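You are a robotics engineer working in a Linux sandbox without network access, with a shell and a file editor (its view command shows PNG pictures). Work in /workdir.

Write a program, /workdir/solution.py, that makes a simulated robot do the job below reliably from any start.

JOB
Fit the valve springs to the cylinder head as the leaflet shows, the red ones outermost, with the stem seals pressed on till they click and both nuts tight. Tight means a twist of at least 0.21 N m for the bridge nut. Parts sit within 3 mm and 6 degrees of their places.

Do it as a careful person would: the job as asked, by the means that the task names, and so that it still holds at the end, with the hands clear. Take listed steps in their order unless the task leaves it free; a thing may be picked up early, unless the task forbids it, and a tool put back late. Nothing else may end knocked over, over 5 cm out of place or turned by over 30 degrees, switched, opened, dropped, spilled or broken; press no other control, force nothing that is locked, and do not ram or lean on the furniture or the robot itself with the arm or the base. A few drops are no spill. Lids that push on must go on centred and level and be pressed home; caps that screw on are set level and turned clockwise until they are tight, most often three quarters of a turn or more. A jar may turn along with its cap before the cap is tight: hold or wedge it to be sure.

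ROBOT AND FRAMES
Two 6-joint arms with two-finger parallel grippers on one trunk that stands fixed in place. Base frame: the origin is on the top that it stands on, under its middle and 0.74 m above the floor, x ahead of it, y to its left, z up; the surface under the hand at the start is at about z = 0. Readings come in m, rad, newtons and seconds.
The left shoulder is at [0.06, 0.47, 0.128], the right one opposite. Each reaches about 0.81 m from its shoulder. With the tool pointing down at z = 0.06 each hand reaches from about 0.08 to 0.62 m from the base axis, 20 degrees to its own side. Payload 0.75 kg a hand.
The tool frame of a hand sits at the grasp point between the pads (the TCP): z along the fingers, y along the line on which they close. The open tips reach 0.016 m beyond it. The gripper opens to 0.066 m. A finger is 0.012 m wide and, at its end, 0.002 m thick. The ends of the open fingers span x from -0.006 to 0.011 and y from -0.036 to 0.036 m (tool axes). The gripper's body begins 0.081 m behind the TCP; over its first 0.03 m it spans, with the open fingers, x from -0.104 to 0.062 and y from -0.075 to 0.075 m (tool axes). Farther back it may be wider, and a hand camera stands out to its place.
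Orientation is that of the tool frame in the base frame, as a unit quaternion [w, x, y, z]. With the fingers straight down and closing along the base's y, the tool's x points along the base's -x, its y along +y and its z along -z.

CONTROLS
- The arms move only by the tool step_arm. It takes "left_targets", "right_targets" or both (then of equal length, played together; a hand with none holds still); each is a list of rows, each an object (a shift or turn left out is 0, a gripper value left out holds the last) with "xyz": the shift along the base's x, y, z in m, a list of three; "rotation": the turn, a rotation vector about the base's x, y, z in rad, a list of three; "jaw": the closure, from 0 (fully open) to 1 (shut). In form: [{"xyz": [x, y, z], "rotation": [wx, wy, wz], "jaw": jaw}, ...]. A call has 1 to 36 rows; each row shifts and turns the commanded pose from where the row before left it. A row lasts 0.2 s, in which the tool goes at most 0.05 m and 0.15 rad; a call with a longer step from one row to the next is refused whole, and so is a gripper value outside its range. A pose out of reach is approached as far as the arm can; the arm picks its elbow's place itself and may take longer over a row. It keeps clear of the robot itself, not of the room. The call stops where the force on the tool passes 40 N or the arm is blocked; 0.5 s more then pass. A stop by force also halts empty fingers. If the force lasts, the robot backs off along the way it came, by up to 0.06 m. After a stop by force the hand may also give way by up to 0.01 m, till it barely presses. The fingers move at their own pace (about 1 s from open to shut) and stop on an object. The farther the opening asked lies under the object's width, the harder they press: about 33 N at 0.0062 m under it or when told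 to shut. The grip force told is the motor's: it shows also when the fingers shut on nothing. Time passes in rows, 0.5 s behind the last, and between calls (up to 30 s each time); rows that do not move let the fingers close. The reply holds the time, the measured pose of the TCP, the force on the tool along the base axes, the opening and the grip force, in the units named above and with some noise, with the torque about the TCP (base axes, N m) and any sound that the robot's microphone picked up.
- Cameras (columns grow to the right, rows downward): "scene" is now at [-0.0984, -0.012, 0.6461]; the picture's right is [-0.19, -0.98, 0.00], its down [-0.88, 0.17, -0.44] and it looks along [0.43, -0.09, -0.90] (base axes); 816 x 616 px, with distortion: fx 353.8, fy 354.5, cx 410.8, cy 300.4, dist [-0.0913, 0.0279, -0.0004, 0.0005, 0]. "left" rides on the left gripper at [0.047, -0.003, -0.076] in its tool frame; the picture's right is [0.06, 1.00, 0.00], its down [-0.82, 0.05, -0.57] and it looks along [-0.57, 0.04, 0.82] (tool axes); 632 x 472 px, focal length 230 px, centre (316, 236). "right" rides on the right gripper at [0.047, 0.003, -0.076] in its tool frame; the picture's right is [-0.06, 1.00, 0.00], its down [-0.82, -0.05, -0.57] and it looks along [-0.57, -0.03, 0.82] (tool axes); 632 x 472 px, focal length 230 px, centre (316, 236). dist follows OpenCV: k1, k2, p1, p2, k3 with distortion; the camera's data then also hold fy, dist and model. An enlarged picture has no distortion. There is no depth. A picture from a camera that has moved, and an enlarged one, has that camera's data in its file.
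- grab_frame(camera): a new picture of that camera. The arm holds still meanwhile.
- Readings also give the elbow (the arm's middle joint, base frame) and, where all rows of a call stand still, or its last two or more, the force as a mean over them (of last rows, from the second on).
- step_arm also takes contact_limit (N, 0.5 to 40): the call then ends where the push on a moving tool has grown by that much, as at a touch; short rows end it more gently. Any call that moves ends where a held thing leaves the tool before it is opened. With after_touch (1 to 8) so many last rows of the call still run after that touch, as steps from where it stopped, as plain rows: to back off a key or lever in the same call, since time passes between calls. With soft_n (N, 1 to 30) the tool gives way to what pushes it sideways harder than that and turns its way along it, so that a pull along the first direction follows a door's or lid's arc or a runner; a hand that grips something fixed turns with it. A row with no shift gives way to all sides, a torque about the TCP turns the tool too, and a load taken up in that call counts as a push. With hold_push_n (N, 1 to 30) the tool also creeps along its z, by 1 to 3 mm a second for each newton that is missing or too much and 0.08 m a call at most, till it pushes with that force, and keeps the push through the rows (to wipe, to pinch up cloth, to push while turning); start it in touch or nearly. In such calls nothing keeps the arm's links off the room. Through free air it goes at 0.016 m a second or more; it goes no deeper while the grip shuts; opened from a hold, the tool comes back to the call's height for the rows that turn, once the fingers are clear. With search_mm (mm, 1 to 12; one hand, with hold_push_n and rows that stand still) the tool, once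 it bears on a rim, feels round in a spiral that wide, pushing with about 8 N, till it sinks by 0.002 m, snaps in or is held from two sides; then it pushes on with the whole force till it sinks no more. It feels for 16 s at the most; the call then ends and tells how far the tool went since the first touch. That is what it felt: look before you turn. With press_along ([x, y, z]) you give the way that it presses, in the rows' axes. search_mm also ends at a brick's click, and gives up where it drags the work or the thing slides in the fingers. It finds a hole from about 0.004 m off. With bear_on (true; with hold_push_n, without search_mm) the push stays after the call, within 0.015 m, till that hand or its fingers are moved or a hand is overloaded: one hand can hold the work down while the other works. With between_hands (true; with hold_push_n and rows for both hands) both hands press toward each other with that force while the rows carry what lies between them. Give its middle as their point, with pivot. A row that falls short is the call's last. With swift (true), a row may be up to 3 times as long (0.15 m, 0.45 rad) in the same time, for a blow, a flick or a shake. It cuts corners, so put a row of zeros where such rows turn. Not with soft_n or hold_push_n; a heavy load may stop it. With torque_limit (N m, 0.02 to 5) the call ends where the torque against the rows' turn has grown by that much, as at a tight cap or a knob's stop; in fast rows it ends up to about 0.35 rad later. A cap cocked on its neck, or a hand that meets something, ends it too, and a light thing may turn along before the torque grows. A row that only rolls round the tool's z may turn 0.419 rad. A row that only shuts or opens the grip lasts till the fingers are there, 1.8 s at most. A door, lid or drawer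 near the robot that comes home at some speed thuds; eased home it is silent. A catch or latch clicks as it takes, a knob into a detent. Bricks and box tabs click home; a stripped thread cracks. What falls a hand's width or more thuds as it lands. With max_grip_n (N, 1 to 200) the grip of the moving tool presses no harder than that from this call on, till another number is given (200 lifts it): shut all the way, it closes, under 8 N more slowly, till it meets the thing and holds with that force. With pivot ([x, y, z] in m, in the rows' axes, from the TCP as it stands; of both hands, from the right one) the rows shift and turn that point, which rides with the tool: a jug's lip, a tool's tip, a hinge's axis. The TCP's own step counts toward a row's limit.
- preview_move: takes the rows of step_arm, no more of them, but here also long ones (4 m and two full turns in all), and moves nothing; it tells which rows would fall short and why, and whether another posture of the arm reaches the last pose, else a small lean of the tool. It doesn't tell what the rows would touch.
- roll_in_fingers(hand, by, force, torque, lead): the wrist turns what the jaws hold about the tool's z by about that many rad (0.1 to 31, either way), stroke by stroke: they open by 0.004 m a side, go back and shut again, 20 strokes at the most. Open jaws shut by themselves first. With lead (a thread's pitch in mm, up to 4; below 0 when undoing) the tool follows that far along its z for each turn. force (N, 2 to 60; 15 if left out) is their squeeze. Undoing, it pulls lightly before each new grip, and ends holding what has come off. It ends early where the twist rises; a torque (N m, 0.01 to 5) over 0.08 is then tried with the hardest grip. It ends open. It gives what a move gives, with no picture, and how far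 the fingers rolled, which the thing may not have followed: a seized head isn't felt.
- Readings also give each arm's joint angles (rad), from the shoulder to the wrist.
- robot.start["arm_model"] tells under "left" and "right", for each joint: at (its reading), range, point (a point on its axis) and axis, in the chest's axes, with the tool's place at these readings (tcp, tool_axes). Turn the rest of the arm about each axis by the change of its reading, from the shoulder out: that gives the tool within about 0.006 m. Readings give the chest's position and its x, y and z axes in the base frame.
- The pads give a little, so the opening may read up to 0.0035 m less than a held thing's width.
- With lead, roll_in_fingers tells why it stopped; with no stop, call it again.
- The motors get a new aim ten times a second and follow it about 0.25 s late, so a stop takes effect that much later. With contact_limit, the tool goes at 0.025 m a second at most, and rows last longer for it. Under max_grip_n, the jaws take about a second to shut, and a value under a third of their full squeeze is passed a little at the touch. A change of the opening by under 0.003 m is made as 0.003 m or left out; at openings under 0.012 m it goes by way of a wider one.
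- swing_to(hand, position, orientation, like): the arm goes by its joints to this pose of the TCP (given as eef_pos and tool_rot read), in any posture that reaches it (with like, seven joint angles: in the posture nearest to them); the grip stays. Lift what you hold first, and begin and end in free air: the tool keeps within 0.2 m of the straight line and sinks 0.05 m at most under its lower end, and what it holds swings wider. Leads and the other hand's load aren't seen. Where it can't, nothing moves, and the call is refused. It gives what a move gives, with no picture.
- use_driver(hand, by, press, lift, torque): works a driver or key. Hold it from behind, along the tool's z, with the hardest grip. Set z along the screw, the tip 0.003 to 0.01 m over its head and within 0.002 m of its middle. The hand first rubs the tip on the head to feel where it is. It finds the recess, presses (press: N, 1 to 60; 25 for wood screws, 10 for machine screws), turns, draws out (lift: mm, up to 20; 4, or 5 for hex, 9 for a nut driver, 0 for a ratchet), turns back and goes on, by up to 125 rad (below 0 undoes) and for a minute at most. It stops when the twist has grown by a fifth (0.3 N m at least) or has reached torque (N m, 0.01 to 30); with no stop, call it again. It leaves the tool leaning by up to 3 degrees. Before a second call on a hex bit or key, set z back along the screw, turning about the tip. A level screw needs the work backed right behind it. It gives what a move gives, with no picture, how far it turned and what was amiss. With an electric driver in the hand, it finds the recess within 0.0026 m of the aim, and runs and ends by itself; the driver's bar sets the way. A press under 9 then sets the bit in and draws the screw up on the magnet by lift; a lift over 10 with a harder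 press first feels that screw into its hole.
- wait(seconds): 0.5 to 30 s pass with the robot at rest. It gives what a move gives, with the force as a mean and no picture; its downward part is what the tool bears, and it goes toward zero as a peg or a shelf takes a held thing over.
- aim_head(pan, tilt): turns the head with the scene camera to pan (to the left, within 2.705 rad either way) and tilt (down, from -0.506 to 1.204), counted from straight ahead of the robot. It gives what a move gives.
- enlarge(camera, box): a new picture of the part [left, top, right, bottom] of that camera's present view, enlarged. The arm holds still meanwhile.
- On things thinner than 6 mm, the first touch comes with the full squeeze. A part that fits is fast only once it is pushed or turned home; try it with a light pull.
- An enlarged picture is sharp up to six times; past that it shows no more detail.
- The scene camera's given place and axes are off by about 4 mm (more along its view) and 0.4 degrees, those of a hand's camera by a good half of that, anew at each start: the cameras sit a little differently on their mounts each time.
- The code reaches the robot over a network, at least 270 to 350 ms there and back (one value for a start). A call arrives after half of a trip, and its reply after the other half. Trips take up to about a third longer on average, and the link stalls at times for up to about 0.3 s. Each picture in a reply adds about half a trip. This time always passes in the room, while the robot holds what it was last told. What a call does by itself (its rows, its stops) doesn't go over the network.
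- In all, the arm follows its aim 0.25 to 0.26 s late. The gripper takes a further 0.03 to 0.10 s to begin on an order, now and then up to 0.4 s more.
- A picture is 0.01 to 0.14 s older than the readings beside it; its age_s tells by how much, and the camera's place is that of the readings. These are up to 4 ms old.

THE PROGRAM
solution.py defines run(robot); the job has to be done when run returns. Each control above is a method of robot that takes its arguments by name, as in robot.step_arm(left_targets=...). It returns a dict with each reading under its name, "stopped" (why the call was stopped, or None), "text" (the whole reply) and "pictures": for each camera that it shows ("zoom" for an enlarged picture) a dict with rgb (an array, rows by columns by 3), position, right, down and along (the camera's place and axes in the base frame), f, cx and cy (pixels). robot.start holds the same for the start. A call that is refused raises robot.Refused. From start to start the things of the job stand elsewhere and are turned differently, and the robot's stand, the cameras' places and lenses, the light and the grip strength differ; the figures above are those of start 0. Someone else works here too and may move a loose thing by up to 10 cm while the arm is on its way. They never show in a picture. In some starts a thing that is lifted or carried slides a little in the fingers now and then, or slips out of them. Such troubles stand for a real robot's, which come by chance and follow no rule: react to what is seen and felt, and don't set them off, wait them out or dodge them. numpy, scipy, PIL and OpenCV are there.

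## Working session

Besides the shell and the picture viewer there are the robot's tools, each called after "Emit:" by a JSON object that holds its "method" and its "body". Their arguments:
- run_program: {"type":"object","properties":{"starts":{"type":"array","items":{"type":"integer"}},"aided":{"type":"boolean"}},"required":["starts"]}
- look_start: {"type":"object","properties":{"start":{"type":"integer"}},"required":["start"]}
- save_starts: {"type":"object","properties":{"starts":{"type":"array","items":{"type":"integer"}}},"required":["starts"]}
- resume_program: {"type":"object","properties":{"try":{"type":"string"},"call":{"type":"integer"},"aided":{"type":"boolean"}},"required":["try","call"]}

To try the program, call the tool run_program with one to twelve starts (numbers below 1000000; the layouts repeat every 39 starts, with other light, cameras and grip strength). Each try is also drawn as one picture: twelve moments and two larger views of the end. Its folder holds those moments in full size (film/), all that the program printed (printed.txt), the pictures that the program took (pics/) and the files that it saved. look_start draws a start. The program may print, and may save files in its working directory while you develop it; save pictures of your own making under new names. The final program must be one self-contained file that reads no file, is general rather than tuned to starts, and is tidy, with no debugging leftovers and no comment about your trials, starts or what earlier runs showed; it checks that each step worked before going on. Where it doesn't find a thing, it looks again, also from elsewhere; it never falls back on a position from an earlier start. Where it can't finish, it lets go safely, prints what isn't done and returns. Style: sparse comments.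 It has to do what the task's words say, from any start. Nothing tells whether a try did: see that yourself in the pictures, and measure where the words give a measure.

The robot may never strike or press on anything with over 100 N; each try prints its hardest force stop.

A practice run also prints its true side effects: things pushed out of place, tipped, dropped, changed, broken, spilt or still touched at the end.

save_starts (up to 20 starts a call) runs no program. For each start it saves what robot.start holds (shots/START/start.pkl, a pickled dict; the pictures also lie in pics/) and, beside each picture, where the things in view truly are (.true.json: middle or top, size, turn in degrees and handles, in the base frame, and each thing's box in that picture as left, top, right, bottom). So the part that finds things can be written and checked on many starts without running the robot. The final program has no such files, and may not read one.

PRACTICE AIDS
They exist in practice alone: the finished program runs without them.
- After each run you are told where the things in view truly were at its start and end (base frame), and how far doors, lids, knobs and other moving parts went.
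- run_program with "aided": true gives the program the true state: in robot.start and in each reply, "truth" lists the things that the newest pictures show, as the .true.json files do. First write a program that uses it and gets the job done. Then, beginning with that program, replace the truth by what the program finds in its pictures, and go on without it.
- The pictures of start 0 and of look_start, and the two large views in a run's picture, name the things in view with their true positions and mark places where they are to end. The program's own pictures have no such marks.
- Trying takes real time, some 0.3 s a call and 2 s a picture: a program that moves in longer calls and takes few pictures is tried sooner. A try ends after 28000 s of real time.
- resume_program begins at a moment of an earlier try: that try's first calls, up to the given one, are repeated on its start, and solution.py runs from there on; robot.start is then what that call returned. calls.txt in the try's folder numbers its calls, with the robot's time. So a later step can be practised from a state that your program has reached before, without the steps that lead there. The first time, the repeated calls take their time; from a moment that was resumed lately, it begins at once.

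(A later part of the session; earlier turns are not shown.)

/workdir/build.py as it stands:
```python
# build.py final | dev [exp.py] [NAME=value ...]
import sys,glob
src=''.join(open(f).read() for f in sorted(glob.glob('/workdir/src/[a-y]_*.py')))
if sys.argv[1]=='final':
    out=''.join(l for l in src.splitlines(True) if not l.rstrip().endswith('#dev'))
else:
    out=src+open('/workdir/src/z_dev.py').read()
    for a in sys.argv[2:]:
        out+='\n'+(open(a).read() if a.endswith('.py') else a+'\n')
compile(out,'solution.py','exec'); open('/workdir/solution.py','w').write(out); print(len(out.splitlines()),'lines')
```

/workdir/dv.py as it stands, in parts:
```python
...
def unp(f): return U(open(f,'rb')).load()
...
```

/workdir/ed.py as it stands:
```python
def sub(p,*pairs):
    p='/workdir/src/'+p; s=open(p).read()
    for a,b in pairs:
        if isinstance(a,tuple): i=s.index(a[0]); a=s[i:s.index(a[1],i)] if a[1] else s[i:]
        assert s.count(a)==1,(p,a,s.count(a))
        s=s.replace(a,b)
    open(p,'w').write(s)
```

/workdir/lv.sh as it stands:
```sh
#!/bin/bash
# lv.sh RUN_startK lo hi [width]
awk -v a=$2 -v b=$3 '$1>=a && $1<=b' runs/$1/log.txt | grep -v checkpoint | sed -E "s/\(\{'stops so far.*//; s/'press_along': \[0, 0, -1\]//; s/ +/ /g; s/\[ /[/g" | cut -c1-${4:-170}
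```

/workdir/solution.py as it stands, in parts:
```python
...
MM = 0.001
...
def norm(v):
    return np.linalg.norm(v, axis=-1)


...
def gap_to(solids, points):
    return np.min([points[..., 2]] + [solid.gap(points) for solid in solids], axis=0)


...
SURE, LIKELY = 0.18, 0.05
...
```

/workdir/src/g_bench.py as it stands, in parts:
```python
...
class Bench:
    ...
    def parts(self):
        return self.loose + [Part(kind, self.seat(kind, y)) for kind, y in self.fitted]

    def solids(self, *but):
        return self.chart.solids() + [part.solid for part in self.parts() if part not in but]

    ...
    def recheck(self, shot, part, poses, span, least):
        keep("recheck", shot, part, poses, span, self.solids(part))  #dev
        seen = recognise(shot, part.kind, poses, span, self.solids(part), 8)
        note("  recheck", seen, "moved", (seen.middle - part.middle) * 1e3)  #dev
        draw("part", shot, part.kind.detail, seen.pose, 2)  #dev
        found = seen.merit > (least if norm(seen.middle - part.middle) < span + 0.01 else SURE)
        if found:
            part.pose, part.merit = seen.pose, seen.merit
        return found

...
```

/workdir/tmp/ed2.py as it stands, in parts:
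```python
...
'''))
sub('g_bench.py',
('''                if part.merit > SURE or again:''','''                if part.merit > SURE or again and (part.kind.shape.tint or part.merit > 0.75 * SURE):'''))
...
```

Emit:
{"method": "run_program", "body": {"starts": [94,103,107,108,109,111,113,114], "aided": true}}

```text
start 94: the program ran to its end; ended at 1620 s after 865 calls; force stops 0; side effects: none; picture: runs/036_start94/film.png
truly, at the start (base frame, m): red valve spring middle [0.431, 0.169, 0.013], turned 102.0 degrees; spring retainer middle [0.479, -0.453, 0.005], turned -176.0 degrees; blue valve spring middle [0.314, 0.391, 0.013], turned -16.0 degrees; spring retainer middle [0.338, -0.306, 0.019], turned -6.0 degrees; blue valve spring middle [0.346, 0.222, 0.034], turned 69.0 degrees; spring retainer middle [0.248, -0.488, 0.005], turned -47.0 degrees; red valve spring middle [0.25, 0.199, 0.013], turned 93.0 degrees; spring retainer middle [0.261, -0.273, 0.005], turned -6.0 degrees; spring bridge middle [0.412, -0.363, 0.019], turned -95.0 degrees; stem seal middle [0.388, 0.304, 0.021], turned -139.0 degrees; stem seal middle [0.336, 0.266, 0.021], turned -33.0 degrees; stem seal middle [0.267, 0.263, 0.007], turned 65.0 degrees; stem seal middle [0.349, 0.32, 0.021], turned -18.0 degrees; bridge nut middle [0.26, -0.375, 0.015], turned 98.0 degrees; twin head middle [0.325, -0.05, 0.071], turned -90.0 degrees; spring board middle [0.34, 0.24, 0.01], turned -90.0 degrees
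truly, at the end (base frame, m): red valve spring middle [0.325, 0.024, 0.092], turned 59.0 degrees; spring retainer middle [0.325, -0.125, 0.112], turned -87.0 degrees; blue valve spring middle [0.324, -0.025, 0.092], turned -44.0 degrees; blue valve spring middle [0.325, -0.075, 0.092], turned 63.0 degrees; red valve spring middle [0.325, -0.125, 0.092], turned -92.0 degrees; spring retainer middle [0.325, 0.024, 0.112], turned 25.0 degrees; spring bridge middle [0.325, -0.051, 0.122], turned -90.0 degrees; stem seal middle [0.325, -0.075, 0.085], turned -140.0 degrees; stem seal middle [0.325, -0.125, 0.085], turned -106.0 degrees; bridge nut middle [0.325, 0.063, 0.134], turned 31.0 degrees; bridge nut middle [0.325, -0.163, 0.134], turned 42.0 degrees; retainer board middle [0.357, -0.358, 0.011], turned -95.0 degrees; spring board middle [0.34, 0.24, 0.01], turned -90.0 degrees
All parts are fitted and both nuts are tight.

start 103: the program ran to its end; ended at 1449 s after 791 calls; force stops 0; side effects: none; picture: runs/036_start103/film.png
truly, at the start (base frame, m): red valve spring middle [0.37, 0.266, 0.034], turned -90.0 degrees; spring retainer middle [0.354, -0.238, 0.019], turned 104.0 degrees; blue valve spring middle [0.353, 0.36, 0.02], turned 26.0 degrees; spring retainer middle [0.475, -0.225, 0.005], turned 70.0 degrees; blue valve spring middle [0.326, 0.279, 0.034], turned -121.0 degrees; spring retainer middle [0.421, -0.26, 0.019], turned 144.0 degrees; red valve spring middle [0.267, 0.24, 0.02], turned 72.0 degrees; spring retainer middle [0.276, -0.502, 0.008], turned 20.0 degrees; spring bridge middle [0.483, -0.396, 0.005], turned -93.0 degrees; stem seal middle [0.346, 0.125, 0.007], turned -35.0 degrees; stem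 seal middle [0.327, 0.216, 0.021], turned 51.0 degrees; stem seal middle [0.441, 0.178, 0.007], turned 67.0 degrees; stem seal middle [0.282, 0.161, 0.021], turned -53.0 degrees; bridge nut middle [0.304, -0.308, 0.022], turned 41.0 degrees; bridge nut middle [0.276, -0.388, 0.014], turned 109.0 degrees; twin head middle [0.325, -0.05, 0.071], turned -90.0 degrees
truly, at the end (base frame, m): red valve spring middle [0.325, 0.025, 0.092], turned -113.0 degrees; spring retainer middle [0.325, 0.025, 0.112], turned 94.0 degrees; blue valve spring middle [0.325, -0.025, 0.092], turned -17.0 degrees; blue valve spring middle [0.325, -0.075, 0.092], turned -167.0 degrees; spring retainer middle [0.326, -0.125, 0.112], turned 157.0 degrees; red valve spring middle [0.325, -0.125, 0.092], turned 20.0 degrees; spring bridge middle [0.325, -0.051, 0.122], turned -90.0 degrees; stem seal middle [0.325, -0.075, 0.085], turned -113.0 degrees; bridge nut middle [0.325, -0.163, 0.134], turned 12.0 degrees; bridge nut middle [0.325, 0.063, 0.134], turned -80.0 degrees; retainer board middle [0.365, -0.365, 0.011], turned -90.0 degrees; spring board middle [0.34, 0.24, 0.01], turned -90.0 degrees
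All parts are fitted and both nuts are tight.

start 107: the program ran to its end; ended at 1371 s after 745 calls; force stops 0; side effects: none; picture: runs/036_start107/film.png
truly, at the start (base frame, m): red valve spring middle [0.388, 0.306, 0.013], turned 97.0 degrees; spring retainer middle [0.3, -0.313, 0.019], turned 57.0 degrees; blue valve spring middle [0.32, 0.418, 0.034], turned -90.0 degrees; spring retainer middle [0.269, -0.19, 0.019], turned 81.0 degrees; blue valve spring middle [0.194, 0.334, 0.013], turned 91.0 degrees; spring retainer middle [0.251, -0.131, 0.005], turned -114.0 degrees; red valve spring middle [0.265, 0.482, 0.013], turned 0.0 degrees; spring retainer middle [0.339, -0.248, 0.019], turned 98.0 degrees; spring bridge middle [0.388, -0.288, 0.019], turned -96.0 degrees; stem seal middle [0.295, 0.294, 0.021], turned -141.0 degrees; stem seal middle [0.389, 0.411, 0.007], turned -51.0 degrees; stem seal middle [0.235, 0.223, 0.007], turned -131.0 degrees; stem seal middle [0.221, 0.421, 0.007], turned -154.0 degrees; bridge nut middle [0.312, -0.425, 0.015], turned 5.0 degrees; bridge nut middle [0.23, -0.317, 0.008], turned -176.0 degrees; spring board middle [0.29, 0.34, 0.01], turned -90.0 degrees
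truly, at the end (base frame, m): red valve spring middle [0.275, -0.025, 0.092], turned -77.0 degrees; spring retainer middle [0.275, 0.026, 0.112], turned 103.0 degrees; blue valve spring middle [0.275, 0.025, 0.092], turned -137.0 degrees; spring retainer middle [0.275, 0.075, 0.112], turned 93.0 degrees; blue valve spring middle [0.275, 0.075, 0.092], turned 72.0 degrees; spring retainer middle [0.275, 0.126, 0.112], turned -54.0 degrees; red valve spring middle [0.274, 0.125, 0.092], turned -75.0 degrees; spring retainer middle [0.276, -0.024, 0.112], turned 115.0 degrees; spring bridge middle [0.275, 0.049, 0.122], turned -90.0 degrees; bridge nut middle [0.275, -0.063, 0.134], turned 127.0 degrees; bridge nut middle [0.275, 0.163, 0.134], turned -89.0 degrees; spring board middle [0.29, 0.34, 0.01], turned -90.0 degrees; retainer board middle [0.333, -0.282, 0.011], turned -96.0 degrees
All parts are fitted and both nuts are tight.

start 108: the program ran to its end; ended at 1636 s after 851 calls; force stops 0; side effects: none; picture: runs/036_start108/film.png
truly, at the start (base frame, m): red valve spring middle [0.327, 0.368, 0.013], turned -178.0 degrees; spring retainer middle [0.43, -0.373, 0.005], turned 41.0 degrees; blue valve spring middle [0.194, 0.188, 0.013], turned 86.0 degrees; spring retainer middle [0.209, -0.387, 0.005], turned -38.0 degrees; blue valve spring middle [0.343, 0.214, 0.034], turned -89.0 degrees; spring retainer middle [0.32, -0.382, 0.019], turned -179.0 degrees; red valve spring middle [0.256, 0.379, 0.013], turned -12.0 degrees; spring retainer middle [0.228, -0.307, 0.012], turned 116.0 degrees; spring bridge middle [0.37, -0.365, 0.019], turned -90.0 degrees; stem seal middle [0.298, 0.269, 0.021], turned 95.0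 degrees; stem seal middle [0.197, 0.23, 0.007], turned 148.0 degrees; stem seal middle [0.258, 0.25, 0.021], turned 125.0 degrees; stem seal middle [0.269, 0.103, 0.007], turned -124.0 degrees; bridge nut middle [0.204, -0.494, 0.008], turned -75.0 degrees; bridge nut middle [0.282, -0.511, 0.011], turned -5.0 degrees; spring board middle [0.29, 0.24, 0.01], turned -90.0 degrees
truly, at the end (base frame, m): red valve spring middle [0.274, 0.025, 0.092], turned 121.0 degrees; spring retainer middle [0.276, -0.024, 0.112], turned 86.0 degrees; blue valve spring middle [0.275, -0.025, 0.092], turned -74.0 degrees; spring retainer middle [0.275, 0.025, 0.112], turned -96.0 degrees; blue valve spring middle [0.275, -0.075, 0.092], turned -109.0 degrees; spring retainer middle [0.276, -0.124, 0.112], turned -134.0 degrees; red valve spring middle [0.275, -0.125, 0.092], turned -105.0 degrees; spring retainer middle [0.275, -0.075, 0.112], turned 112.0 degrees; spring bridge middle [0.275, -0.05, 0.122], turned -90.0 degrees; bridge nut middle [0.275, -0.163, 0.134], turned -120.0 degrees; bridge nut middle [0.275, 0.063, 0.134], turned 136.0 degrees; retainer board middle [0.315, -0.365, 0.011], turned -90.0 degrees; spring board middle [0.29, 0.24, 0.01], turned -90.0 degrees
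All parts are fitted and both nuts are tight.

start 109: the program ran to its end; ended at 1480 s after 746 calls; force stops 0; side effects: none; picture: runs/036_start109/film.png
truly, at the start (base frame, m): red valve spring middle [0.37, 0.266, 0.034], turned -90.0 degrees; spring retainer middle [0.324, -0.221, 0.008], turned -32.0 degrees; blue valve spring middle [0.37, 0.318, 0.034], turned -90.0 degrees; spring retainer middle [0.25, -0.46, 0.005], turned -107.0 degrees; blue valve spring middle [0.415, 0.163, 0.02], turned 31.0 degrees; spring retainer middle [0.473, -0.324, 0.005], turned -107.0 degrees; red valve spring middle [0.37, 0.162, 0.034], turned -90.0 degrees; spring retainer middle [0.395, -0.31, 0.019], turned 129.0 degrees; spring bridge middle [0.43, -0.493, 0.019], turned -63.0 degrees; stem seal middle [0.332, 0.289, 0.021], turned -51.0 degrees; stem seal middle [0.284, 0.278, 0.021], turned 110.0 degrees; stem seal middle [0.267, 0.327, 0.007], turned -2.0 degrees; stem seal middle [0.318, 0.196, 0.021], turned -30.0 degrees; bridge nut middle [0.3, -0.467, 0.022], turned 5.0 degrees; bridge nut middle [0.27, -0.393, 0.01], turned 24.0 degrees; twin head middle [0.325, -0.05, 0.071], turned -90.0 degrees
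truly, at the end (base frame, m): red valve spring middle [0.325, -0.126, 0.092], turned -151.0 degrees; spring retainer middle [0.325, -0.126, 0.112], turned 39.0 degrees; blue valve spring middle [0.325, -0.075, 0.092], turned -107.0 degrees; spring retainer middle [0.324, 0.025, 0.112], turned 28.0 degrees; blue valve spring middle [0.326, -0.025, 0.092], turned -19.0 degrees; red valve spring middle [0.324, 0.025, 0.092], turned -108.0 degrees; spring bridge middle [0.325, -0.051, 0.122], turned 90.0 degrees; bridge nut middle [0.325, 0.063, 0.134], turned -5.0 degrees; bridge nut middle [0.325, -0.163, 0.134], turned 13.0 degrees; retainer board middle [0.365, -0.365, 0.011], turned -90.0 degrees; spring board middle [0.34, 0.24, 0.01], turned -90.0 degrees
All parts are fitted and both nuts are tight.

start 111: the program ran to its end; ended at 1596 s after 832 calls; force stops 0; side effects: none; picture: runs/036_start111/film.png
truly, at the start (base frame, m): red valve spring middle [0.244, 0.279, 0.034], turned -76.0 degrees; spring retainer middle [0.229, -0.278, 0.012], turned -86.0 degrees; blue valve spring middle [0.264, 0.196, 0.034], turned -164.0 degrees; spring retainer middle [0.433, -0.346, 0.005], turned 5.0 degrees; blue valve spring middle [0.204, 0.111, 0.013], turned -57.0 degrees; spring retainer middle [0.271, -0.465, 0.019], turned 93.0 degrees; red valve spring middle [0.272, 0.139, 0.034], turned -2.0 degrees; spring retainer middle [0.322, -0.261, 0.019], turned -28.0 degrees; spring bridge middle [0.37, -0.365, 0.019], turned -90.0 degrees; stem seal middle [0.307, 0.202, 0.021], turned -180.0 degrees; stem seal middle [0.36, 0.218, 0.007], turned -119.0 degrees; stem seal middle [0.202, 0.206, 0.007], turned 90.0 degrees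; stem seal middle [0.221, 0.35, 0.007], turned 128.0 degrees; bridge nut middle [0.321, -0.4, 0.022], turned 159.0 degrees; bridge nut middle [0.2, -0.512, 0.008], turned -172.0 degrees; twin head middle [0.275, -0.05, 0.071], turned -90.0 degrees
truly, at the end (base frame, m): red valve spring middle [0.275, 0.025, 0.092], turned -96.0 degrees; spring retainer middle [0.275, -0.125, 0.112], turned 131.0 degrees; blue valve spring middle [0.275, -0.075, 0.092], turned -170.0 degrees; spring retainer middle [0.275, -0.024, 0.112], turned 49.0 degrees; blue valve spring middle [0.275, -0.025, 0.092], turned 44.0 degrees; spring retainer middle [0.275, -0.075, 0.112], turned -174.0 degrees; red valve spring middle [0.274, -0.125, 0.092], turned 14.0 degrees; spring retainer middle [0.275, 0.025, 0.112], turned -11.0 degrees; spring bridge middle [0.275, -0.051, 0.122], turned -90.0 degrees; bridge nut middle [0.275, -0.163, 0.134], turned 142.0 degrees; bridge nut middle [0.275, 0.063, 0.134], turned 114.0 degrees; retainer board middle [0.315, -0.365, 0.011], turned -90.0 degrees; spring board middle [0.29, 0.24, 0.01], turned -90.0 degrees
All parts are fitted and both nuts are tight.

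start 113: the program ran to its end; ended at 1518 s after 791 calls; force stops 0; side effects: none; picture: runs/036_start113/film.png
truly, at the start (base frame, m): red valve spring middle [0.393, 0.275, 0.034], turned 176.0 degrees; spring retainer middle [0.35, -0.383, 0.019], turned 108.0 degrees; blue valve spring middle [0.352, 0.376, 0.013], turned 180.0 degrees; spring retainer middle [0.279, -0.346, 0.02], turned 38.0 degrees; blue valve spring middle [0.366, 0.188, 0.034], turned -117.0 degrees; spring retainer middle [0.467, -0.282, 0.005], turned 157.0 degrees; red valve spring middle [0.291, 0.244, 0.034], turned -156.0 degrees; spring retainer middle [0.347, -0.224, 0.012], turned -2.0 degrees; spring bridge middle [0.395, -0.364, 0.019], turned -89.0 degrees; stem seal middle [0.316, 0.152, 0.021], turned 45.0 degrees; stem seal middle [0.275, 0.124, 0.007], turned -103.0 degrees; stem seal middle [0.413, 0.214, 0.007], turned -107.0 degrees; stem seal middle [0.261, 0.176, 0.007], turned 20.0 degrees; bridge nut middle [0.281, -0.485, 0.022], turned 155.0 degrees; bridge nut middle [0.265, -0.295, 0.022], turned -20.0 degrees; twin head middle [0.325, -0.05, 0.071], turned -90.0 degrees
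truly, at the end (base frame, m): red valve spring middle [0.325, 0.025, 0.092], turned 147.0 degrees; spring retainer middle [0.325, -0.076, 0.112], turned 154.0 degrees; blue valve spring middle [0.325, -0.026, 0.092], turned 105.0 degrees; spring retainer middle [0.325, 0.025, 0.112], turned 38.0 degrees; blue valve spring middle [0.325, -0.075, 0.092], turned -170.0 degrees; spring retainer middle [0.325, -0.026, 0.112], turned 158.0 degrees; red valve spring middle [0.325, -0.126, 0.092], turned 144.0 degrees; spring retainer middle [0.325, -0.125, 0.112], turned 108.0 degrees; spring bridge middle [0.325, -0.051, 0.122], turned -90.0 degrees; stem seal middle [0.325, -0.125, 0.085], turned 34.0 degrees; bridge nut middle [0.325, -0.163, 0.134], turned 161.0 degrees; bridge nut middle [0.325, 0.063, 0.134], turned 29.0 degrees; retainer board middle [0.34, -0.365, 0.011], turned -89.0 degrees; spring board middle [0.34, 0.24, 0.01], turned -90.0 degrees
All parts are fitted and both nuts are tight.

start 114: the program ran to its end; ended at 1507 s after 796 calls; force stops 0; side effects: none; picture: runs/036_start114/film.png
truly, at the start (base frame, m): red valve spring middle [0.279, 0.136, 0.034], turned 3.0 degrees; spring retainer middle [0.229, -0.241, 0.012], turned -95.0 degrees; blue valve spring middle [0.334, 0.372, 0.013], turned 173.0 degrees; spring retainer middle [0.434, -0.316, 0.005], turned -159.0 degrees; blue valve spring middle [0.363, 0.117, 0.013], turned -135.0 degrees; spring retainer middle [0.297, -0.412, 0.019], turned 56.0 degrees; red valve spring middle [0.184, 0.13, 0.013], turned 139.0 degrees; spring retainer middle [0.255, -0.294, 0.019], turned -127.0 degrees; spring bridge middle [0.37, -0.365, 0.019], turned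 -90.0 degrees; stem seal middle [0.238, 0.329, 0.021], turned -116.0 degrees; stem seal middle [0.263, 0.201, 0.021], turned 103.0 degrees; stem seal middle [0.22, 0.226, 0.007], turned -162.0 degrees; stem seal middle [0.293, 0.176, 0.021], turned 89.0 degrees; bridge nut middle [0.313, -0.339, 0.022], turned -85.0 degrees; bridge nut middle [0.263, -0.469, 0.022], turned 69.0 degrees; twin head middle [0.275, -0.05, 0.071], turned -90.0 degrees
truly, at the end (base frame, m): red valve spring middle [0.275, -0.124, 0.092], turned 30.0 degrees; spring retainer middle [0.276, -0.124, 0.112], turned 90.0 degrees; blue valve spring middle [0.275, -0.075, 0.092], turned 89.0 degrees; spring retainer middle [0.276, -0.024, 0.112], turned -105.0 degrees; blue valve spring middle [0.275, -0.024, 0.092], turned 147.0 degrees; red valve spring middle [0.275, 0.025, 0.092], turned 151.0 degrees; spring retainer middle [0.275, 0.026, 0.112], turned -81.0 degrees; spring bridge middle [0.275, -0.05, 0.122], turned -90.0 degrees; bridge nut middle [0.275, 0.063, 0.134], turned -67.0 degrees; bridge nut middle [0.275, -0.163, 0.134], turned 5.0 degrees; retainer board middle [0.315, -0.365, 0.011], turned -90.0 degrees; spring board middle [0.29, 0.24, 0.01], turned -90.0 degrees
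All parts are fitted and both nuts are tight.
```

```bash
cd /workdir; for k in 94 103 107 108 109 111 113 114; do echo == $k; grep -E "TROUBLE|thud|crack|REFUSED|Error|first " runs/036_start$k/log.txt | cut -c1-140 | head -14; done
```

```text
== 94
 254   457 TROUBLE a red spring slipped out of the left hand
 478   829 TROUBLE a retainer slipped out of the right hand
== 103
 371   649 TROUBLE a retainer slipped out of the right hand
 377   655   first retainer 0.52 [479.9 -223.1 5.4] t1
== 107
== 108
 272   523 TROUBLE a red spring slipped out of the left hand
 418   764 TROUBLE a retainer slipped out of the right hand
 424   771   first retainer 0.42 [440.6 -369.9 5.0] t1
== 109
== 111
 333   622 TROUBLE a blue spring slipped out of the left hand
 569   989 TROUBLE a nut did not go on
== 113
 450   784 TROUBLE the right hand met something
 461   802   first retainer 0.21 [341.3 -218.4 12.6] t72
== 114
 270   493 TROUBLE a red spring slipped out of the left hand
```

```bash
cd /workdir; ./lv.sh 036_start113 438 466 150 | grep -vE "sight|over seat"; for a in "94 254" "94 478" "103 371" "108 272" "108 418" "111 333" "114 270"; do set -- $a; echo == $a; ./lv.sh 036_start$1 $(($2-6)) $2 130 | grep -E "grip |closed|held \[|left the tool|slipped" | tail -4; done
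```

```text
 438 764 > step r 8 [0.4 0.3 49.2] pos [326.5 -79.1 163.6] F [-1.2 -0.1 -1.9] w 37.8 
 440 764 TRUTH spring retainer [0.325, -0.076, 0.112] tilt 0
 440 764 recheck retainer 0.44 [323.6 -72.3 112.5] t1 moved [-0.16 -1.04 0.52]
 440 764 ##### advance retainer -75 attempt 0
 441 766 > step r 1 [0. 0. 0.] 0.24242424242424243 pos [326.1 -79.3 164.7] F [0.8 0.1 -3.1] w 49.7 
 442 770 > step r 13 [-5.8 -168.2 -104.7] pos [321.8 -246.7 76.4] F [0.8 0.1 1.8] w 49.7 
 444 770 recheck retainer 0.22 [348.7 -219.1 12.1] t72 moved [0.9 0.64 -0.78]
 444 770 grip retainer tilt 72 lean 28 [5.81 0. 14.26] cost 0.4 [inf inf 4.1 5.4 7.3 inf]
 445 773 > step r 1 [0. 0. 0.] 0.4121212121212121 pos [321. -247. 75.3] F [0.7 -0.2 1.8] w 38.8 
 446 778 > step r 21 [37.9 31.3 -30.4] pos [358.4 -215. 46.7] F [0.8 0.5 2.3] w 38.8 
 447 778 recheck retainer 0.13 [339.8 -216.5 -1.9] t74 moved [-8.96 2.6 -14.06]
 448 781 > step r 4 [-9.2 3.9 -16.7] pos [351.3 -212.9 30.3] F [2.1 0. 3.5] w 38.8 
 449 782 > step r 3 [-6.8 -1. -11.7] {'contact_limit': 18} pos [350.9 -213.5 29.3] F [5.9 1.1 18.7] w 37.8 
 450 784 > step r 3 [-4.2 -0.2 -6.5] {'contact_limit': 18} pos [350.9 -213.5 29.2] F [7.4 0.7 25.8] w 37.4 
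 450 784 TROUBLE the right hand met something
 451 785 > step l 1 [0. 0. 0.] 0.3878787878787878 pos [257.6 463.3 298.1] F [1.2 0.5 1. ] w 40.3 
 452 787 > step r 1 [0. 0. 0.] 0.3727272727272727 pos [350.2 -213.4 29.9] F [5.5 -0.3 29.2] w 39.5 
 453 788 > step r 5 [7.1 1. 46.9] pos [342.5 -215.7 45.8] F [-0.8 -0.4 -2.7] w 41.6 
 454 790 > step r 4 [7. 1.6 14.2] pos [348.6 -212.2 60. ] F [-0.1 0.3 -2.6] w 41.6 
 454 790 ##### advance retainer -75 attempt 1
 455 791 > step r 1 [0. 0. 0.] 0.24242424242424243 pos [348.9 -212. 60.5] F [-0.5 -0.1 -1.9] w 49.7 
 456 797 > step r 21 [-41.3 -32.1 -13.1] pos [312.4 -243.1 61.2] F [0.3 0.4 2. ] w 49.7 
 458 797 recheck retainer 0.13 [341.9 -215.4 1.6] t107 moved [2.11 1.13 3.55]
 459 802 > step r 15 [32.7 -11. 3.5] pos [343.1 -252. 63.9] F [1. 0.8 2.1] w 49.7 
 461 802 recheck retainer 0.21 [341.3 -218.4 12.6] t72 moved [-0.55 -3.02 10.97]
 461 802 grip retainer tilt 72 lean 10 [-1.48 0. 13.63] cost 0.6 [inf inf 5. 6. 7.8 inf]
 461 802 grip retainer tilt 72 lean 10 [-1.48 0. 13.63] cost 0.6 [inf inf 5. 6. 7.8 inf]
 461 802 first retainer 0.21 [341.3 -218.4 12.6] t72
 461 802 grip retainer tilt 72 lean 10 [-1.48 0. 13.63] cost 0.6 [inf inf 5. 6. 7.8 inf]
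 462 807 > step r 1 [0. 0. 0.] 0.4121212121212121 pos [342.4 -253. 62.4] F [-0.4 1.1 1.6] w 38.5 
 463 815 > step r 36 [-3.2 23.1 8.1] pos [339.4 -229.2 71.5] F [1.8 0.5 1.8] w 38.5 
 464 817 > step r 6 [-0.3 1.1 -29.4] pos [340.5 -228.9 43.4] F [0.7 1.2 1.7] w 38.5 
 465 817 recheck retainer 0.31 [342.6 -217.3 13.3] t72 moved [1.22 1.12 0.7 ]
 466 819 > step r 3 [-0.4 4.8 -13. ] {'contact_limit': 18} pos [340.9 -225.5 29.4] F [1.6 0.5 1.3] w 38.5 
== 94 254
 251 449 closed 24.0 force [-4.7 4.3 0.5]
 253 452 held [17.58 0.14 7.4 ] [1. 0.01 -0.01] width 24.0
 254 457 TROUBLE a red spring slipped out of the left hand
== 94 478
 477 827 closed 25.8 force [4. -0.5 -0.4]
 478 829 TROUBLE a retainer slipped out of the right hand
== 103 371
 370 647 closed 25.7 force [4.5 2.3 -0.1]
 371 649 TROUBLE a retainer slipped out of the right hand
== 108 272
 271 520 closed 24.3 force [0.6 0.8 1.1]
 272 523 TROUBLE a red spring slipped out of the left hand
== 108 418
 417 762 closed 25.3 force [1.8 1.2 0.7]
 418 764 TROUBLE a retainer slipped out of the right hand
== 111 333
 330 616 closed 25.0 force [1.3 -2. -0.4]
 332 619 held [14.23 -0.2 20.77] [0.79 -0.02 0.61] width 25.0
 333 622 TROUBLE a blue spring slipped out of the left hand
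== 114 270
 267 489 closed 24.8 force [1.6 -1.1 1.1]
 269 491 held [8.02 0.42 39.75] [-0.61 0.01 0.8 ] width 26.2
 270 493 TROUBLE a red spring slipped out of the left hand
```

```bash
cd /workdir; cat > tmp/ed3.py <<'E'
from ed import sub
sub('g_bench.py',
('''        found = seen.merit > (least if norm(seen.middle - part.middle) < span + 0.01 else SURE)
''','''        sunk = gap_to(self.chart.solids(), seen.hull).min() < -6 * MM
        found = seen.merit > (SURE if sunk or norm(seen.middle - part.middle) > span + 0.01 else least)
'''))
E
./py tmp/ed3.py; cat > tmp/t3.py <<'E'
# how deep weak but true sightings reach into the fixtures
from dv import *
import re
rows=[]
for d in sorted(glob.glob('runs/03[56]_start*')):
    for cp in glob.glob(d+'/cp_tig*_0.pkl')[:1]+glob.glob(d+'/cp_adv_nut113_0.pkl')+glob.glob(d+'/cp_adv_seal-75_0.pkl'):
        job,n,_=unp(cp)
        for p in job.parts(): rows.append((gap_to(job.chart.solids(),p.hull).min()*1e3,d[5:],repr(p)))
for r in sorted(rows)[:14]: print('%.1f'%r[0],*r[1:])
E
./py tmp/t3.py; ./py build.py final; awk 'length>120' solution.py; cp solution.py old/final_a.py; mkdir -p old/c9; cp src/*.py old/c9
```

```text
-4.4 036_start107 nut 0.37 [234.3 -312.3 5.4] t19
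-2.9 035_start86 bridge 0.00 [225.9 -48.3 122.0] t0
-2.9 035_start86 bridge 0.00 [226.3 -48.1 122.0] t0
-2.9 035_start87 bridge 0.00 [332.4 -50.6 122.0] t0
-2.9 035_start90 bridge 0.00 [327.1 -51.1 122.0] t0
-2.9 035_start99 bridge 0.00 [328.0 -47.8 122.0] t0
-2.9 036_start103 bridge 0.00 [329.7 -48.8 122.0] t0
-2.9 036_start114 bridge 0.00 [278.1 -50.8 122.0] t0
-2.9 036_start94 bridge 0.00 [331.3 -48.0 122.0] t0
-2.9 036_start107 bridge 0.00 [276.3 52.4 122.0] t0
-2.9 036_start108 bridge 0.00 [280.0 -47.9 122.0] t0
-2.9 036_start94 bridge 0.00 [331.1 -48.4 122.0] t0
-2.9 035_start90 bridge 0.00 [326.1 -51.6 122.0] t0
-2.9 035_start87 bridge 0.00 [332.2 -51.0 122.0] t0
2048 lines
```

Emit:
{"method": "run_program", "body": {"starts": [235,211,206,230,205,209,213,214]}}

```text
start 235: the program ran to its end; ended at 1484 s after 767 calls; force stops 0; side effects: none; picture: runs/037_start235/film.png
truly, at the start (base frame, m): red valve spring middle [0.426, 0.19, 0.013], turned -90.0 degrees; spring retainer middle [0.478, -0.315, 0.005], turned 137.0 degrees; blue valve spring middle [0.356, 0.182, 0.034], turned -107.0 degrees; spring retainer middle [0.367, -0.219, 0.008], turned -65.0 degrees; blue valve spring middle [0.289, 0.195, 0.034], turned 176.0 degrees; spring retainer middle [0.29, -0.316, 0.019], turned 171.0 degrees; red valve spring middle [0.344, 0.134, 0.034], turned 1.0 degrees; spring retainer middle [0.302, -0.472, 0.019], turned -23.0 degrees; spring bridge middle [0.424, -0.335, 0.019], turned -90.0 degrees; stem seal middle [0.405, 0.145, 0.007], turned -50.0 degrees; stem seal middle [0.33, 0.268, 0.021], turned 100.0 degrees; stem seal middle [0.269, 0.311, 0.007], turned 12.0 degrees; stem seal middle [0.307, 0.101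, 0.007], turned -104.0 degrees; bridge nut middle [0.253, -0.504, 0.008], turned -18.0 degrees; bridge nut middle [0.363, -0.441, 0.022], turned 130.0 degrees; twin head middle [0.325, -0.05, 0.071], turned -90.0 degrees
truly, at the end (base frame, m): red valve spring middle [0.325, 0.024, 0.092], turned 102.0 degrees; spring retainer middle [0.326, -0.125, 0.112], turned -178.0 degrees; blue valve spring middle [0.325, -0.024, 0.092], turned -127.0 degrees; blue valve spring middle [0.325, -0.075, 0.092], turned -166.0 degrees; spring retainer middle [0.325, -0.074, 0.112], turned -156.0 degrees; red valve spring middle [0.325, -0.125, 0.092], turned 1.0 degrees; spring retainer middle [0.326, 0.025, 0.112], turned 24.0 degrees; spring bridge middle [0.326, -0.05, 0.122], turned -90.0 degrees; stem seal middle [0.325, -0.125, 0.085], turned 112.0 degrees; stem seal middle [0.325, -0.075, 0.085], turned -52.0 degrees; bridge nut middle [0.325, -0.163, 0.134], turned 70.0 degrees; bridge nut middle [0.325, 0.063, 0.134], turned -165.0 degrees; retainer board middle [0.365, -0.365, 0.011], turned -90.0 degrees; spring board middle [0.335, 0.236, 0.01], turned -91.0 degrees
All parts are fitted and both nuts are tight.

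start 211: the program ran to its end; ended at 1600 s after 847 calls; force stops 0; side effects: none; picture: runs/037_start211/film.png
truly, at the start (base frame, m): red valve spring middle [0.431, 0.169, 0.013], turned 102.0 degrees; spring retainer middle [0.479, -0.453, 0.005], turned -176.0 degrees; blue valve spring middle [0.314, 0.391, 0.013], turned -16.0 degrees; spring retainer middle [0.338, -0.306, 0.019], turned -6.0 degrees; blue valve spring middle [0.346, 0.222, 0.034], turned 69.0 degrees; spring retainer middle [0.248, -0.488, 0.005], turned -47.0 degrees; red valve spring middle [0.25, 0.199, 0.013], turned 93.0 degrees; spring retainer middle [0.261, -0.273, 0.005], turned -6.0 degrees; spring bridge middle [0.412, -0.363, 0.019], turned -95.0 degrees; stem seal middle [0.388, 0.304, 0.021], turned -139.0 degrees; stem seal middle [0.336, 0.266, 0.021], turned -33.0 degrees; stem seal middle [0.267, 0.263, 0.007], turned 65.0 degrees; stem seal middle [0.349, 0.32, 0.021], turned -18.0 degrees; bridge nut middle [0.26, -0.375, 0.015], turned 98.0 degrees; bridge nut middle [0.347, -0.44, 0.022], turned 94.0 degrees; twin head middle [0.325, -0.05, 0.071], turned -90.0 degrees
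truly, at the end (base frame, m): red valve spring middle [0.325, 0.025, 0.092], turned -30.0 degrees; spring retainer middle [0.326, -0.124, 0.112], turned -127.0 degrees; blue valve spring middle [0.325, -0.075, 0.092], turned -62.0 degrees; blue valve spring middle [0.326, -0.025, 0.092], turned 54.0 degrees; red valve spring middle [0.325, -0.125, 0.092], turned 117.0 degrees; spring retainer middle [0.325, 0.026, 0.112], turned 24.0 degrees; spring bridge middle [0.325, -0.05, 0.122], turned -90.0 degrees; bridge nut middle [0.325, 0.063, 0.134], turned -49.0 degrees; bridge nut middle [0.325, -0.163, 0.134], turned 15.0 degrees; retainer board middle [0.357, -0.358, 0.011], turned -95.0 degrees; spring board middle [0.34, 0.24, 0.01], turned -90.0 degrees
All parts are fitted and both nuts are tight.

start 206: the program ran to its end; ended at 1457 s after 751 calls; force stops 0; side effects: none; picture: runs/037_start206/film.png
truly, at the start (base frame, m): red valve spring middle [0.238, 0.372, 0.034], turned 77.0 degrees; spring retainer middle [0.169, -0.218, 0.005], turned 153.0 degrees; blue valve spring middle [0.254, 0.221, 0.02], turned -162.0 degrees; spring retainer middle [0.149, -0.327, 0.005], turned -153.0 degrees; blue valve spring middle [0.167, 0.294, 0.02], turned 118.0 degrees; spring retainer middle [0.371, -0.358, 0.005], turned -127.0 degrees; red valve spring middle [0.325, 0.354, 0.013], turned -87.0 degrees; spring retainer middle [0.355, -0.261, 0.008], turned 51.0 degrees; spring bridge middle [0.382, -0.179, 0.016], turned -168.0 degrees; stem seal middle [0.314, 0.275, 0.007], turned -112.0 degrees; stem seal middle [0.309, 0.422, 0.007], turned 167.0 degrees; stem seal middle [0.271, 0.457, 0.007], turned 3.0 degrees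; stem seal middle [0.195, 0.36, 0.021], turned -33.0 degrees; bridge nut middle [0.267, -0.257, 0.022], turned -166.0 degrees; bridge nut middle [0.267, -0.321, 0.022], turned 78.0 degrees; retainer board middle [0.265, -0.265, 0.011], turned -90.0 degrees
truly, at the end (base frame, m): red valve spring middle [0.226, -0.025, 0.092], turned 25.0 degrees; spring retainer middle [0.226, 0.126, 0.112], turned -150.0 degrees; blue valve spring middle [0.225, 0.026, 0.092], turned -161.0 degrees; spring retainer middle [0.225, 0.076, 0.112], turned -17.0 degrees; blue valve spring middle [0.225, 0.076, 0.092], turned 107.0 degrees; spring retainer middle [0.226, 0.025, 0.112], turned -67.0 degrees; red valve spring middle [0.226, 0.125, 0.092], turned 33.0 degrees; spring retainer middle [0.226, -0.024, 0.112], turned 119.0 degrees; spring bridge middle [0.225, 0.05, 0.122], turned -90.0 degrees; bridge nut middle [0.225, 0.163, 0.134], turned -103.0 degrees; bridge nut middle [0.225, -0.063, 0.134], turned 17.0 degrees; spring board middle [0.24, 0.34, 0.01], turned -90.0 degrees; retainer board middle [0.265, -0.265, 0.011], turned -90.0 degrees
All parts are fitted and both nuts are tight.

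start 230: the program ran to its end; ended at 1644 s after 862 calls; force stops 0; side effects: none; picture: runs/037_start230/film.png
truly, at the start (base frame, m): red valve spring middle [0.393, 0.275, 0.034], turned 176.0 degrees; spring retainer middle [0.35, -0.383, 0.019], turned 108.0 degrees; blue valve spring middle [0.352, 0.376, 0.013], turned 180.0 degrees; spring retainer middle [0.279, -0.346, 0.02], turned 38.0 degrees; blue valve spring middle [0.366, 0.188, 0.034], turned -117.0 degrees; spring retainer middle [0.467, -0.282, 0.005], turned 157.0 degrees; red valve spring middle [0.291, 0.244, 0.034], turned -156.0 degrees; spring retainer middle [0.347, -0.224, 0.012], turned -2.0 degrees; spring bridge middle [0.395, -0.364, 0.019], turned -89.0 degrees; stem seal middle [0.316, 0.152, 0.021], turned 45.0 degrees; stem seal middle [0.275, 0.124, 0.007], turned -103.0 degrees; stem seal middle [0.413, 0.214, 0.007], turned -107.0 degrees; stem seal middle [0.261, 0.176, 0.007], turned 20.0 degrees; bridge nut middle [0.281, -0.485, 0.022], turned 155.0 degrees; bridge nut middle [0.265, -0.295, 0.022], turned -20.0 degrees; twin head middle [0.325, -0.05, 0.071], turned -90.0 degrees
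truly, at the end (base frame, m): red valve spring middle [0.325, 0.024, 0.092], turned 151.0 degrees; blue valve spring middle [0.325, -0.025, 0.092], turned 104.0 degrees; spring retainer middle [0.325, 0.024, 0.112], turned 72.0 degrees; blue valve spring middle [0.325, -0.075, 0.092], turned -170.0 degrees; red valve spring middle [0.325, -0.126, 0.092], turned 135.0 degrees; spring retainer middle [0.325, -0.125, 0.112], turned -119.0 degrees; spring bridge middle [0.325, -0.051, 0.122], turned -90.0 degrees; stem seal middle [0.325, -0.125, 0.085], turned 173.0 degrees; stem seal middle [0.325, -0.075, 0.085], turned 37.0 degrees; bridge nut middle [0.325, -0.163, 0.134], turned 159.0 degrees; bridge nut middle [0.325, 0.063, 0.134], turned 2.0 degrees; retainer board middle [0.34, -0.365, 0.011], turned -89.0 degrees; spring board middle [0.34, 0.24, 0.01], turned -90.0 degrees
All parts are fitted and both nuts are tight.

start 205: the program ran to its end; ended at 1635 s after 840 calls; force stops 0; side effects: none; picture: runs/037_start205/film.png
truly, at the start (base frame, m): red valve spring middle [0.315, 0.456, 0.02], turned 50.0 degrees; spring retainer middle [0.26, -0.267, 0.019], turned -35.0 degrees; blue valve spring middle [0.314, 0.241, 0.02], turned 169.0 degrees; spring retainer middle [0.371, -0.159, 0.005], turned 73.0 degrees; blue valve spring middle [0.336, 0.351, 0.013], turned -90.0 degrees; spring retainer middle [0.376, -0.312, 0.005], turned 142.0 degrees; red valve spring middle [0.234, 0.204, 0.019], turned -159.0 degrees; spring retainer middle [0.374, -0.362, 0.005], turned -164.0 degrees; spring bridge middle [0.315, -0.281, 0.019], turned -90.0 degrees; stem seal middle [0.224, 0.467, 0.007], turned 35.0 degrees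; stem seal middle [0.265, 0.287, 0.021], turned 57.0 degrees; stem seal middle [0.262, 0.403, 0.021], turned 36.0 degrees; stem seal middle [0.171, 0.24, 0.007], turned 4.0 degrees; bridge nut middle [0.166, -0.361, 0.015], turned 87.0 degrees; bridge nut middle [0.142, -0.264, 0.008], turned -117.0 degrees; retainer board middle [0.26, -0.281, 0.011], turned -90.0 degrees
truly, at the end (base frame, m): red valve spring middle [0.224, -0.025, 0.092], turned -29.0 degrees; spring retainer middle [0.225, 0.126, 0.112], turned -84.0 degrees; blue valve spring middle [0.225, 0.025, 0.092], turned 151.0 degrees; spring retainer middle [0.225, 0.075, 0.112], turned 105.0 degrees; blue valve spring middle [0.225, 0.075, 0.092], turned -80.0 degrees; spring retainer middle [0.224, -0.024, 0.112], turned -173.0 degrees; red valve spring middle [0.225, 0.125, 0.092], turned -16.0 degrees; spring retainer middle [0.224, 0.024, 0.112], turned -102.0 degrees; spring bridge middle [0.225, 0.05, 0.122], turned -90.0 degrees; bridge nut middle [0.225, -0.063, 0.134], turned -51.0 degrees; bridge nut middle [0.225, 0.163, 0.134], turned 127.0 degrees; spring board middle [0.24, 0.34, 0.01], turned -90.0 degrees; retainer board middle [0.26, -0.281, 0.011], turned -90.0 degrees
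All parts are fitted and both nuts are tight.

start 209: the program ran to its end; ended at 1677 s after 891 calls; force stops 0; side effects: none; picture: runs/037_start209/film.png
truly, at the start (base frame, m): red valve spring middle [0.329, 0.378, 0.034], turned -14.0 degrees; spring retainer middle [0.268, -0.183, 0.005], turned 156.0 degrees; blue valve spring middle [0.374, 0.354, 0.034], turned -99.0 degrees; spring retainer middle [0.372, -0.17, 0.008], turned 60.0 degrees; blue valve spring middle [0.32, 0.322, 0.034], turned -113.0 degrees; spring retainer middle [0.273, -0.296, 0.007], turned 135.0 degrees; red valve spring middle [0.349, 0.2, 0.034], turned -99.0 degrees; spring retainer middle [0.286, -0.391, 0.019], turned 155.0 degrees; spring bridge middle [0.415, -0.401, 0.019], turned -88.0 degrees; stem seal middle [0.429, 0.355, 0.007], turned 160.0 degrees; stem seal middle [0.304, 0.232, 0.021], turned 40.0 degrees; stem seal middle [0.396, 0.231, 0.007], turned 47.0 degrees; stem seal middle [0.286, 0.361, 0.021], turned 79.0 degrees; bridge nut middle [0.305, -0.461, 0.011], turned -158.0 degrees; bridge nut middle [0.473, -0.192, 0.008], turned 178.0 degrees; retainer board middle [0.365, -0.315, 0.011], turned -90.0 degrees
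truly, at the end (base frame, m): red valve spring middle [0.325, -0.074, 0.092], turned -2.0 degrees; spring retainer middle [0.325, 0.075, 0.112], turned -160.0 degrees; blue valve spring middle [0.326, -0.025, 0.092], turned -140.0 degrees; blue valve spring middle [0.325, 0.025, 0.092], turned -140.0 degrees; spring retainer middle [0.325, -0.074, 0.112], turned 156.0 degrees; red valve spring middle [0.325, 0.076, 0.092], turned -106.0 degrees; spring bridge middle [0.325, 0.0, 0.122], turned -90.0 degrees; stem seal middle [0.325, -0.075, 0.085], turned 54.0 degrees; bridge nut middle [0.325, -0.113, 0.134], turned -134.0 degrees; bridge nut middle [0.325, 0.113, 0.134], turned 155.0 degrees; retainer board middle [0.365, -0.315, 0.011], turned -90.0 degrees; spring board middle [0.331, 0.283, 0.01], turned -99.0 degrees
All parts are fitted and both nuts are tight.

start 213: the program ran to its end; ended at 1647 s after 877 calls; force stops 0; side effects: none; picture: runs/037_start213/film.png
truly, at the start (base frame, m): red valve spring middle [0.264, 0.372, 0.034], turned -174.0 degrees; spring retainer middle [0.38, -0.339, 0.005], turned -12.0 degrees; blue valve spring middle [0.209, 0.393, 0.02], turned -58.0 degrees; spring retainer middle [0.166, -0.24, 0.005], turned 159.0 degrees; blue valve spring middle [0.263, 0.249, 0.034], turned -41.0 degrees; spring retainer middle [0.175, -0.194, 0.008], turned 29.0 degrees; red valve spring middle [0.339, 0.213, 0.02], turned 25.0 degrees; spring retainer middle [0.25, -0.421, 0.019], turned -120.0 degrees; spring bridge middle [0.317, -0.327, 0.019], turned -91.0 degrees; stem seal middle [0.278, 0.196, 0.021], turned 34.0 degrees; stem seal middle [0.303, 0.38, 0.021], turned 27.0 degrees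; stem seal middle [0.206, 0.283, 0.021], turned 163.0 degrees; stem seal middle [0.216, 0.174, 0.021], turned 82.0 degrees; bridge nut middle [0.172, -0.411, 0.014], turned 94.0 degrees; bridge nut middle [0.247, -0.243, 0.022], turned -138.0 degrees; retainer board middle [0.262, -0.326, 0.011], turned -91.0 degrees
truly, at the end (base frame, m): red valve spring middle [0.224, 0.075, 0.092], turned 148.0 degrees; spring retainer middle [0.225, 0.026, 0.112], turned 18.0 degrees; blue valve spring middle [0.224, 0.025, 0.092], turned -102.0 degrees; spring retainer middle [0.224, 0.074, 0.112], turned -140.0 degrees; blue valve spring middle [0.224, -0.025, 0.092], turned -71.0 degrees; spring retainer middle [0.225, -0.075, 0.112], turned -85.0 degrees; red valve spring middle [0.226, -0.075, 0.092], turned -6.0 degrees; spring retainer middle [0.224, -0.025, 0.112], turned -41.0 degrees; spring bridge middle [0.225, 0.0, 0.122], turned -90.0 degrees; bridge nut middle [0.225, 0.113, 0.135], turned -22.0 degrees; bridge nut middle [0.225, -0.113, 0.134], turned -173.0 degrees; retainer board middle [0.262, -0.326, 0.011], turned -91.0 degrees; spring board middle [0.261, 0.276, 0.01], turned -87.0 degrees
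All parts are fitted and both nuts are tight.

start 214: the program ran to its end; ended at 1460 s after 741 calls; force stops 0; side effects: none; picture: runs/037_start214/film.png
truly, at the start (base frame, m): red valve spring middle [0.245, 0.343, 0.013], turned 55.0 degrees; spring retainer middle [0.478, -0.396, 0.005], turned -44.0 degrees; blue valve spring middle [0.328, 0.146, 0.034], turned -69.0 degrees; spring retainer middle [0.338, -0.331, 0.019], turned -40.0 degrees; blue valve spring middle [0.343, 0.214, 0.034], turned -27.0 degrees; spring retainer middle [0.302, -0.514, 0.005], turned -100.0 degrees; red valve spring middle [0.436, 0.16, 0.013], turned 88.0 degrees; spring retainer middle [0.338, -0.277, 0.019], turned -83.0 degrees; spring bridge middle [0.42, -0.365, 0.019], turned -90.0 degrees; stem seal middle [0.282, 0.297, 0.021], turned 149.0 degrees; stem seal middle [0.382, 0.299, 0.021], turned 103.0 degrees; stem seal middle [0.271, 0.115, 0.007], turned 126.0 degrees; stem seal middle [0.25, 0.173, 0.007], turned 58.0 degrees; bridge nut middle [0.262, -0.425, 0.008], turned -49.0 degrees; bridge nut middle [0.249, -0.501, 0.008], turned 156.0 degrees; spring board middle [0.34, 0.24, 0.01], turned -90.0 degrees
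truly, at the end (base frame, m): red valve spring middle [0.325, 0.025, 0.092], turned 163.0 degrees; spring retainer middle [0.324, -0.124, 0.112], turned -1.0 degrees; blue valve spring middle [0.324, -0.075, 0.092], turned -81.0 degrees; spring retainer middle [0.325, -0.025, 0.112], turned -11.0 degrees; blue valve spring middle [0.324, -0.025, 0.092], turned -50.0 degrees; spring retainer middle [0.324, -0.075, 0.112], turned 46.0 degrees; red valve spring middle [0.325, -0.125, 0.092], turned -75.0 degrees; spring retainer middle [0.324, 0.025, 0.112], turned -53.0 degrees; spring bridge middle [0.325, -0.05, 0.122], turned -90.0 degrees; bridge nut middle [0.325, 0.063, 0.134], turned 158.0 degrees; bridge nut middle [0.325, -0.163, 0.134], turned 147.0 degrees; retainer board middle [0.365, -0.365, 0.011], turned -90.0 degrees; spring board middle [0.34, 0.24, 0.01], turned -90.0 degrees
All parts are fitted and both nuts are tight.
```

```bash
cd /workdir && ls && cmp solution.py old/final_a.py && echo same && wc -l solution.py && ls runs | tail -12
```

```text
an1.py
an2.py
build.py
cal.py
cal_head.py
dm.py
dv.py
ed.py
exp
kin.py
lg.py
lv.sh
mont.py
old
ovb.py
pics
plansim.py
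ps.sh
py
replay.py
runs
sb.py
shots
sm.sh
solution.py
src
start0
tmp
truth.py
same
2048 solution.py
036_start111
036_start113
036_start114
036_start94
037_start205
037_start206
037_start209
037_start211
037_start213
037_start214
037_start230
037_start235
```

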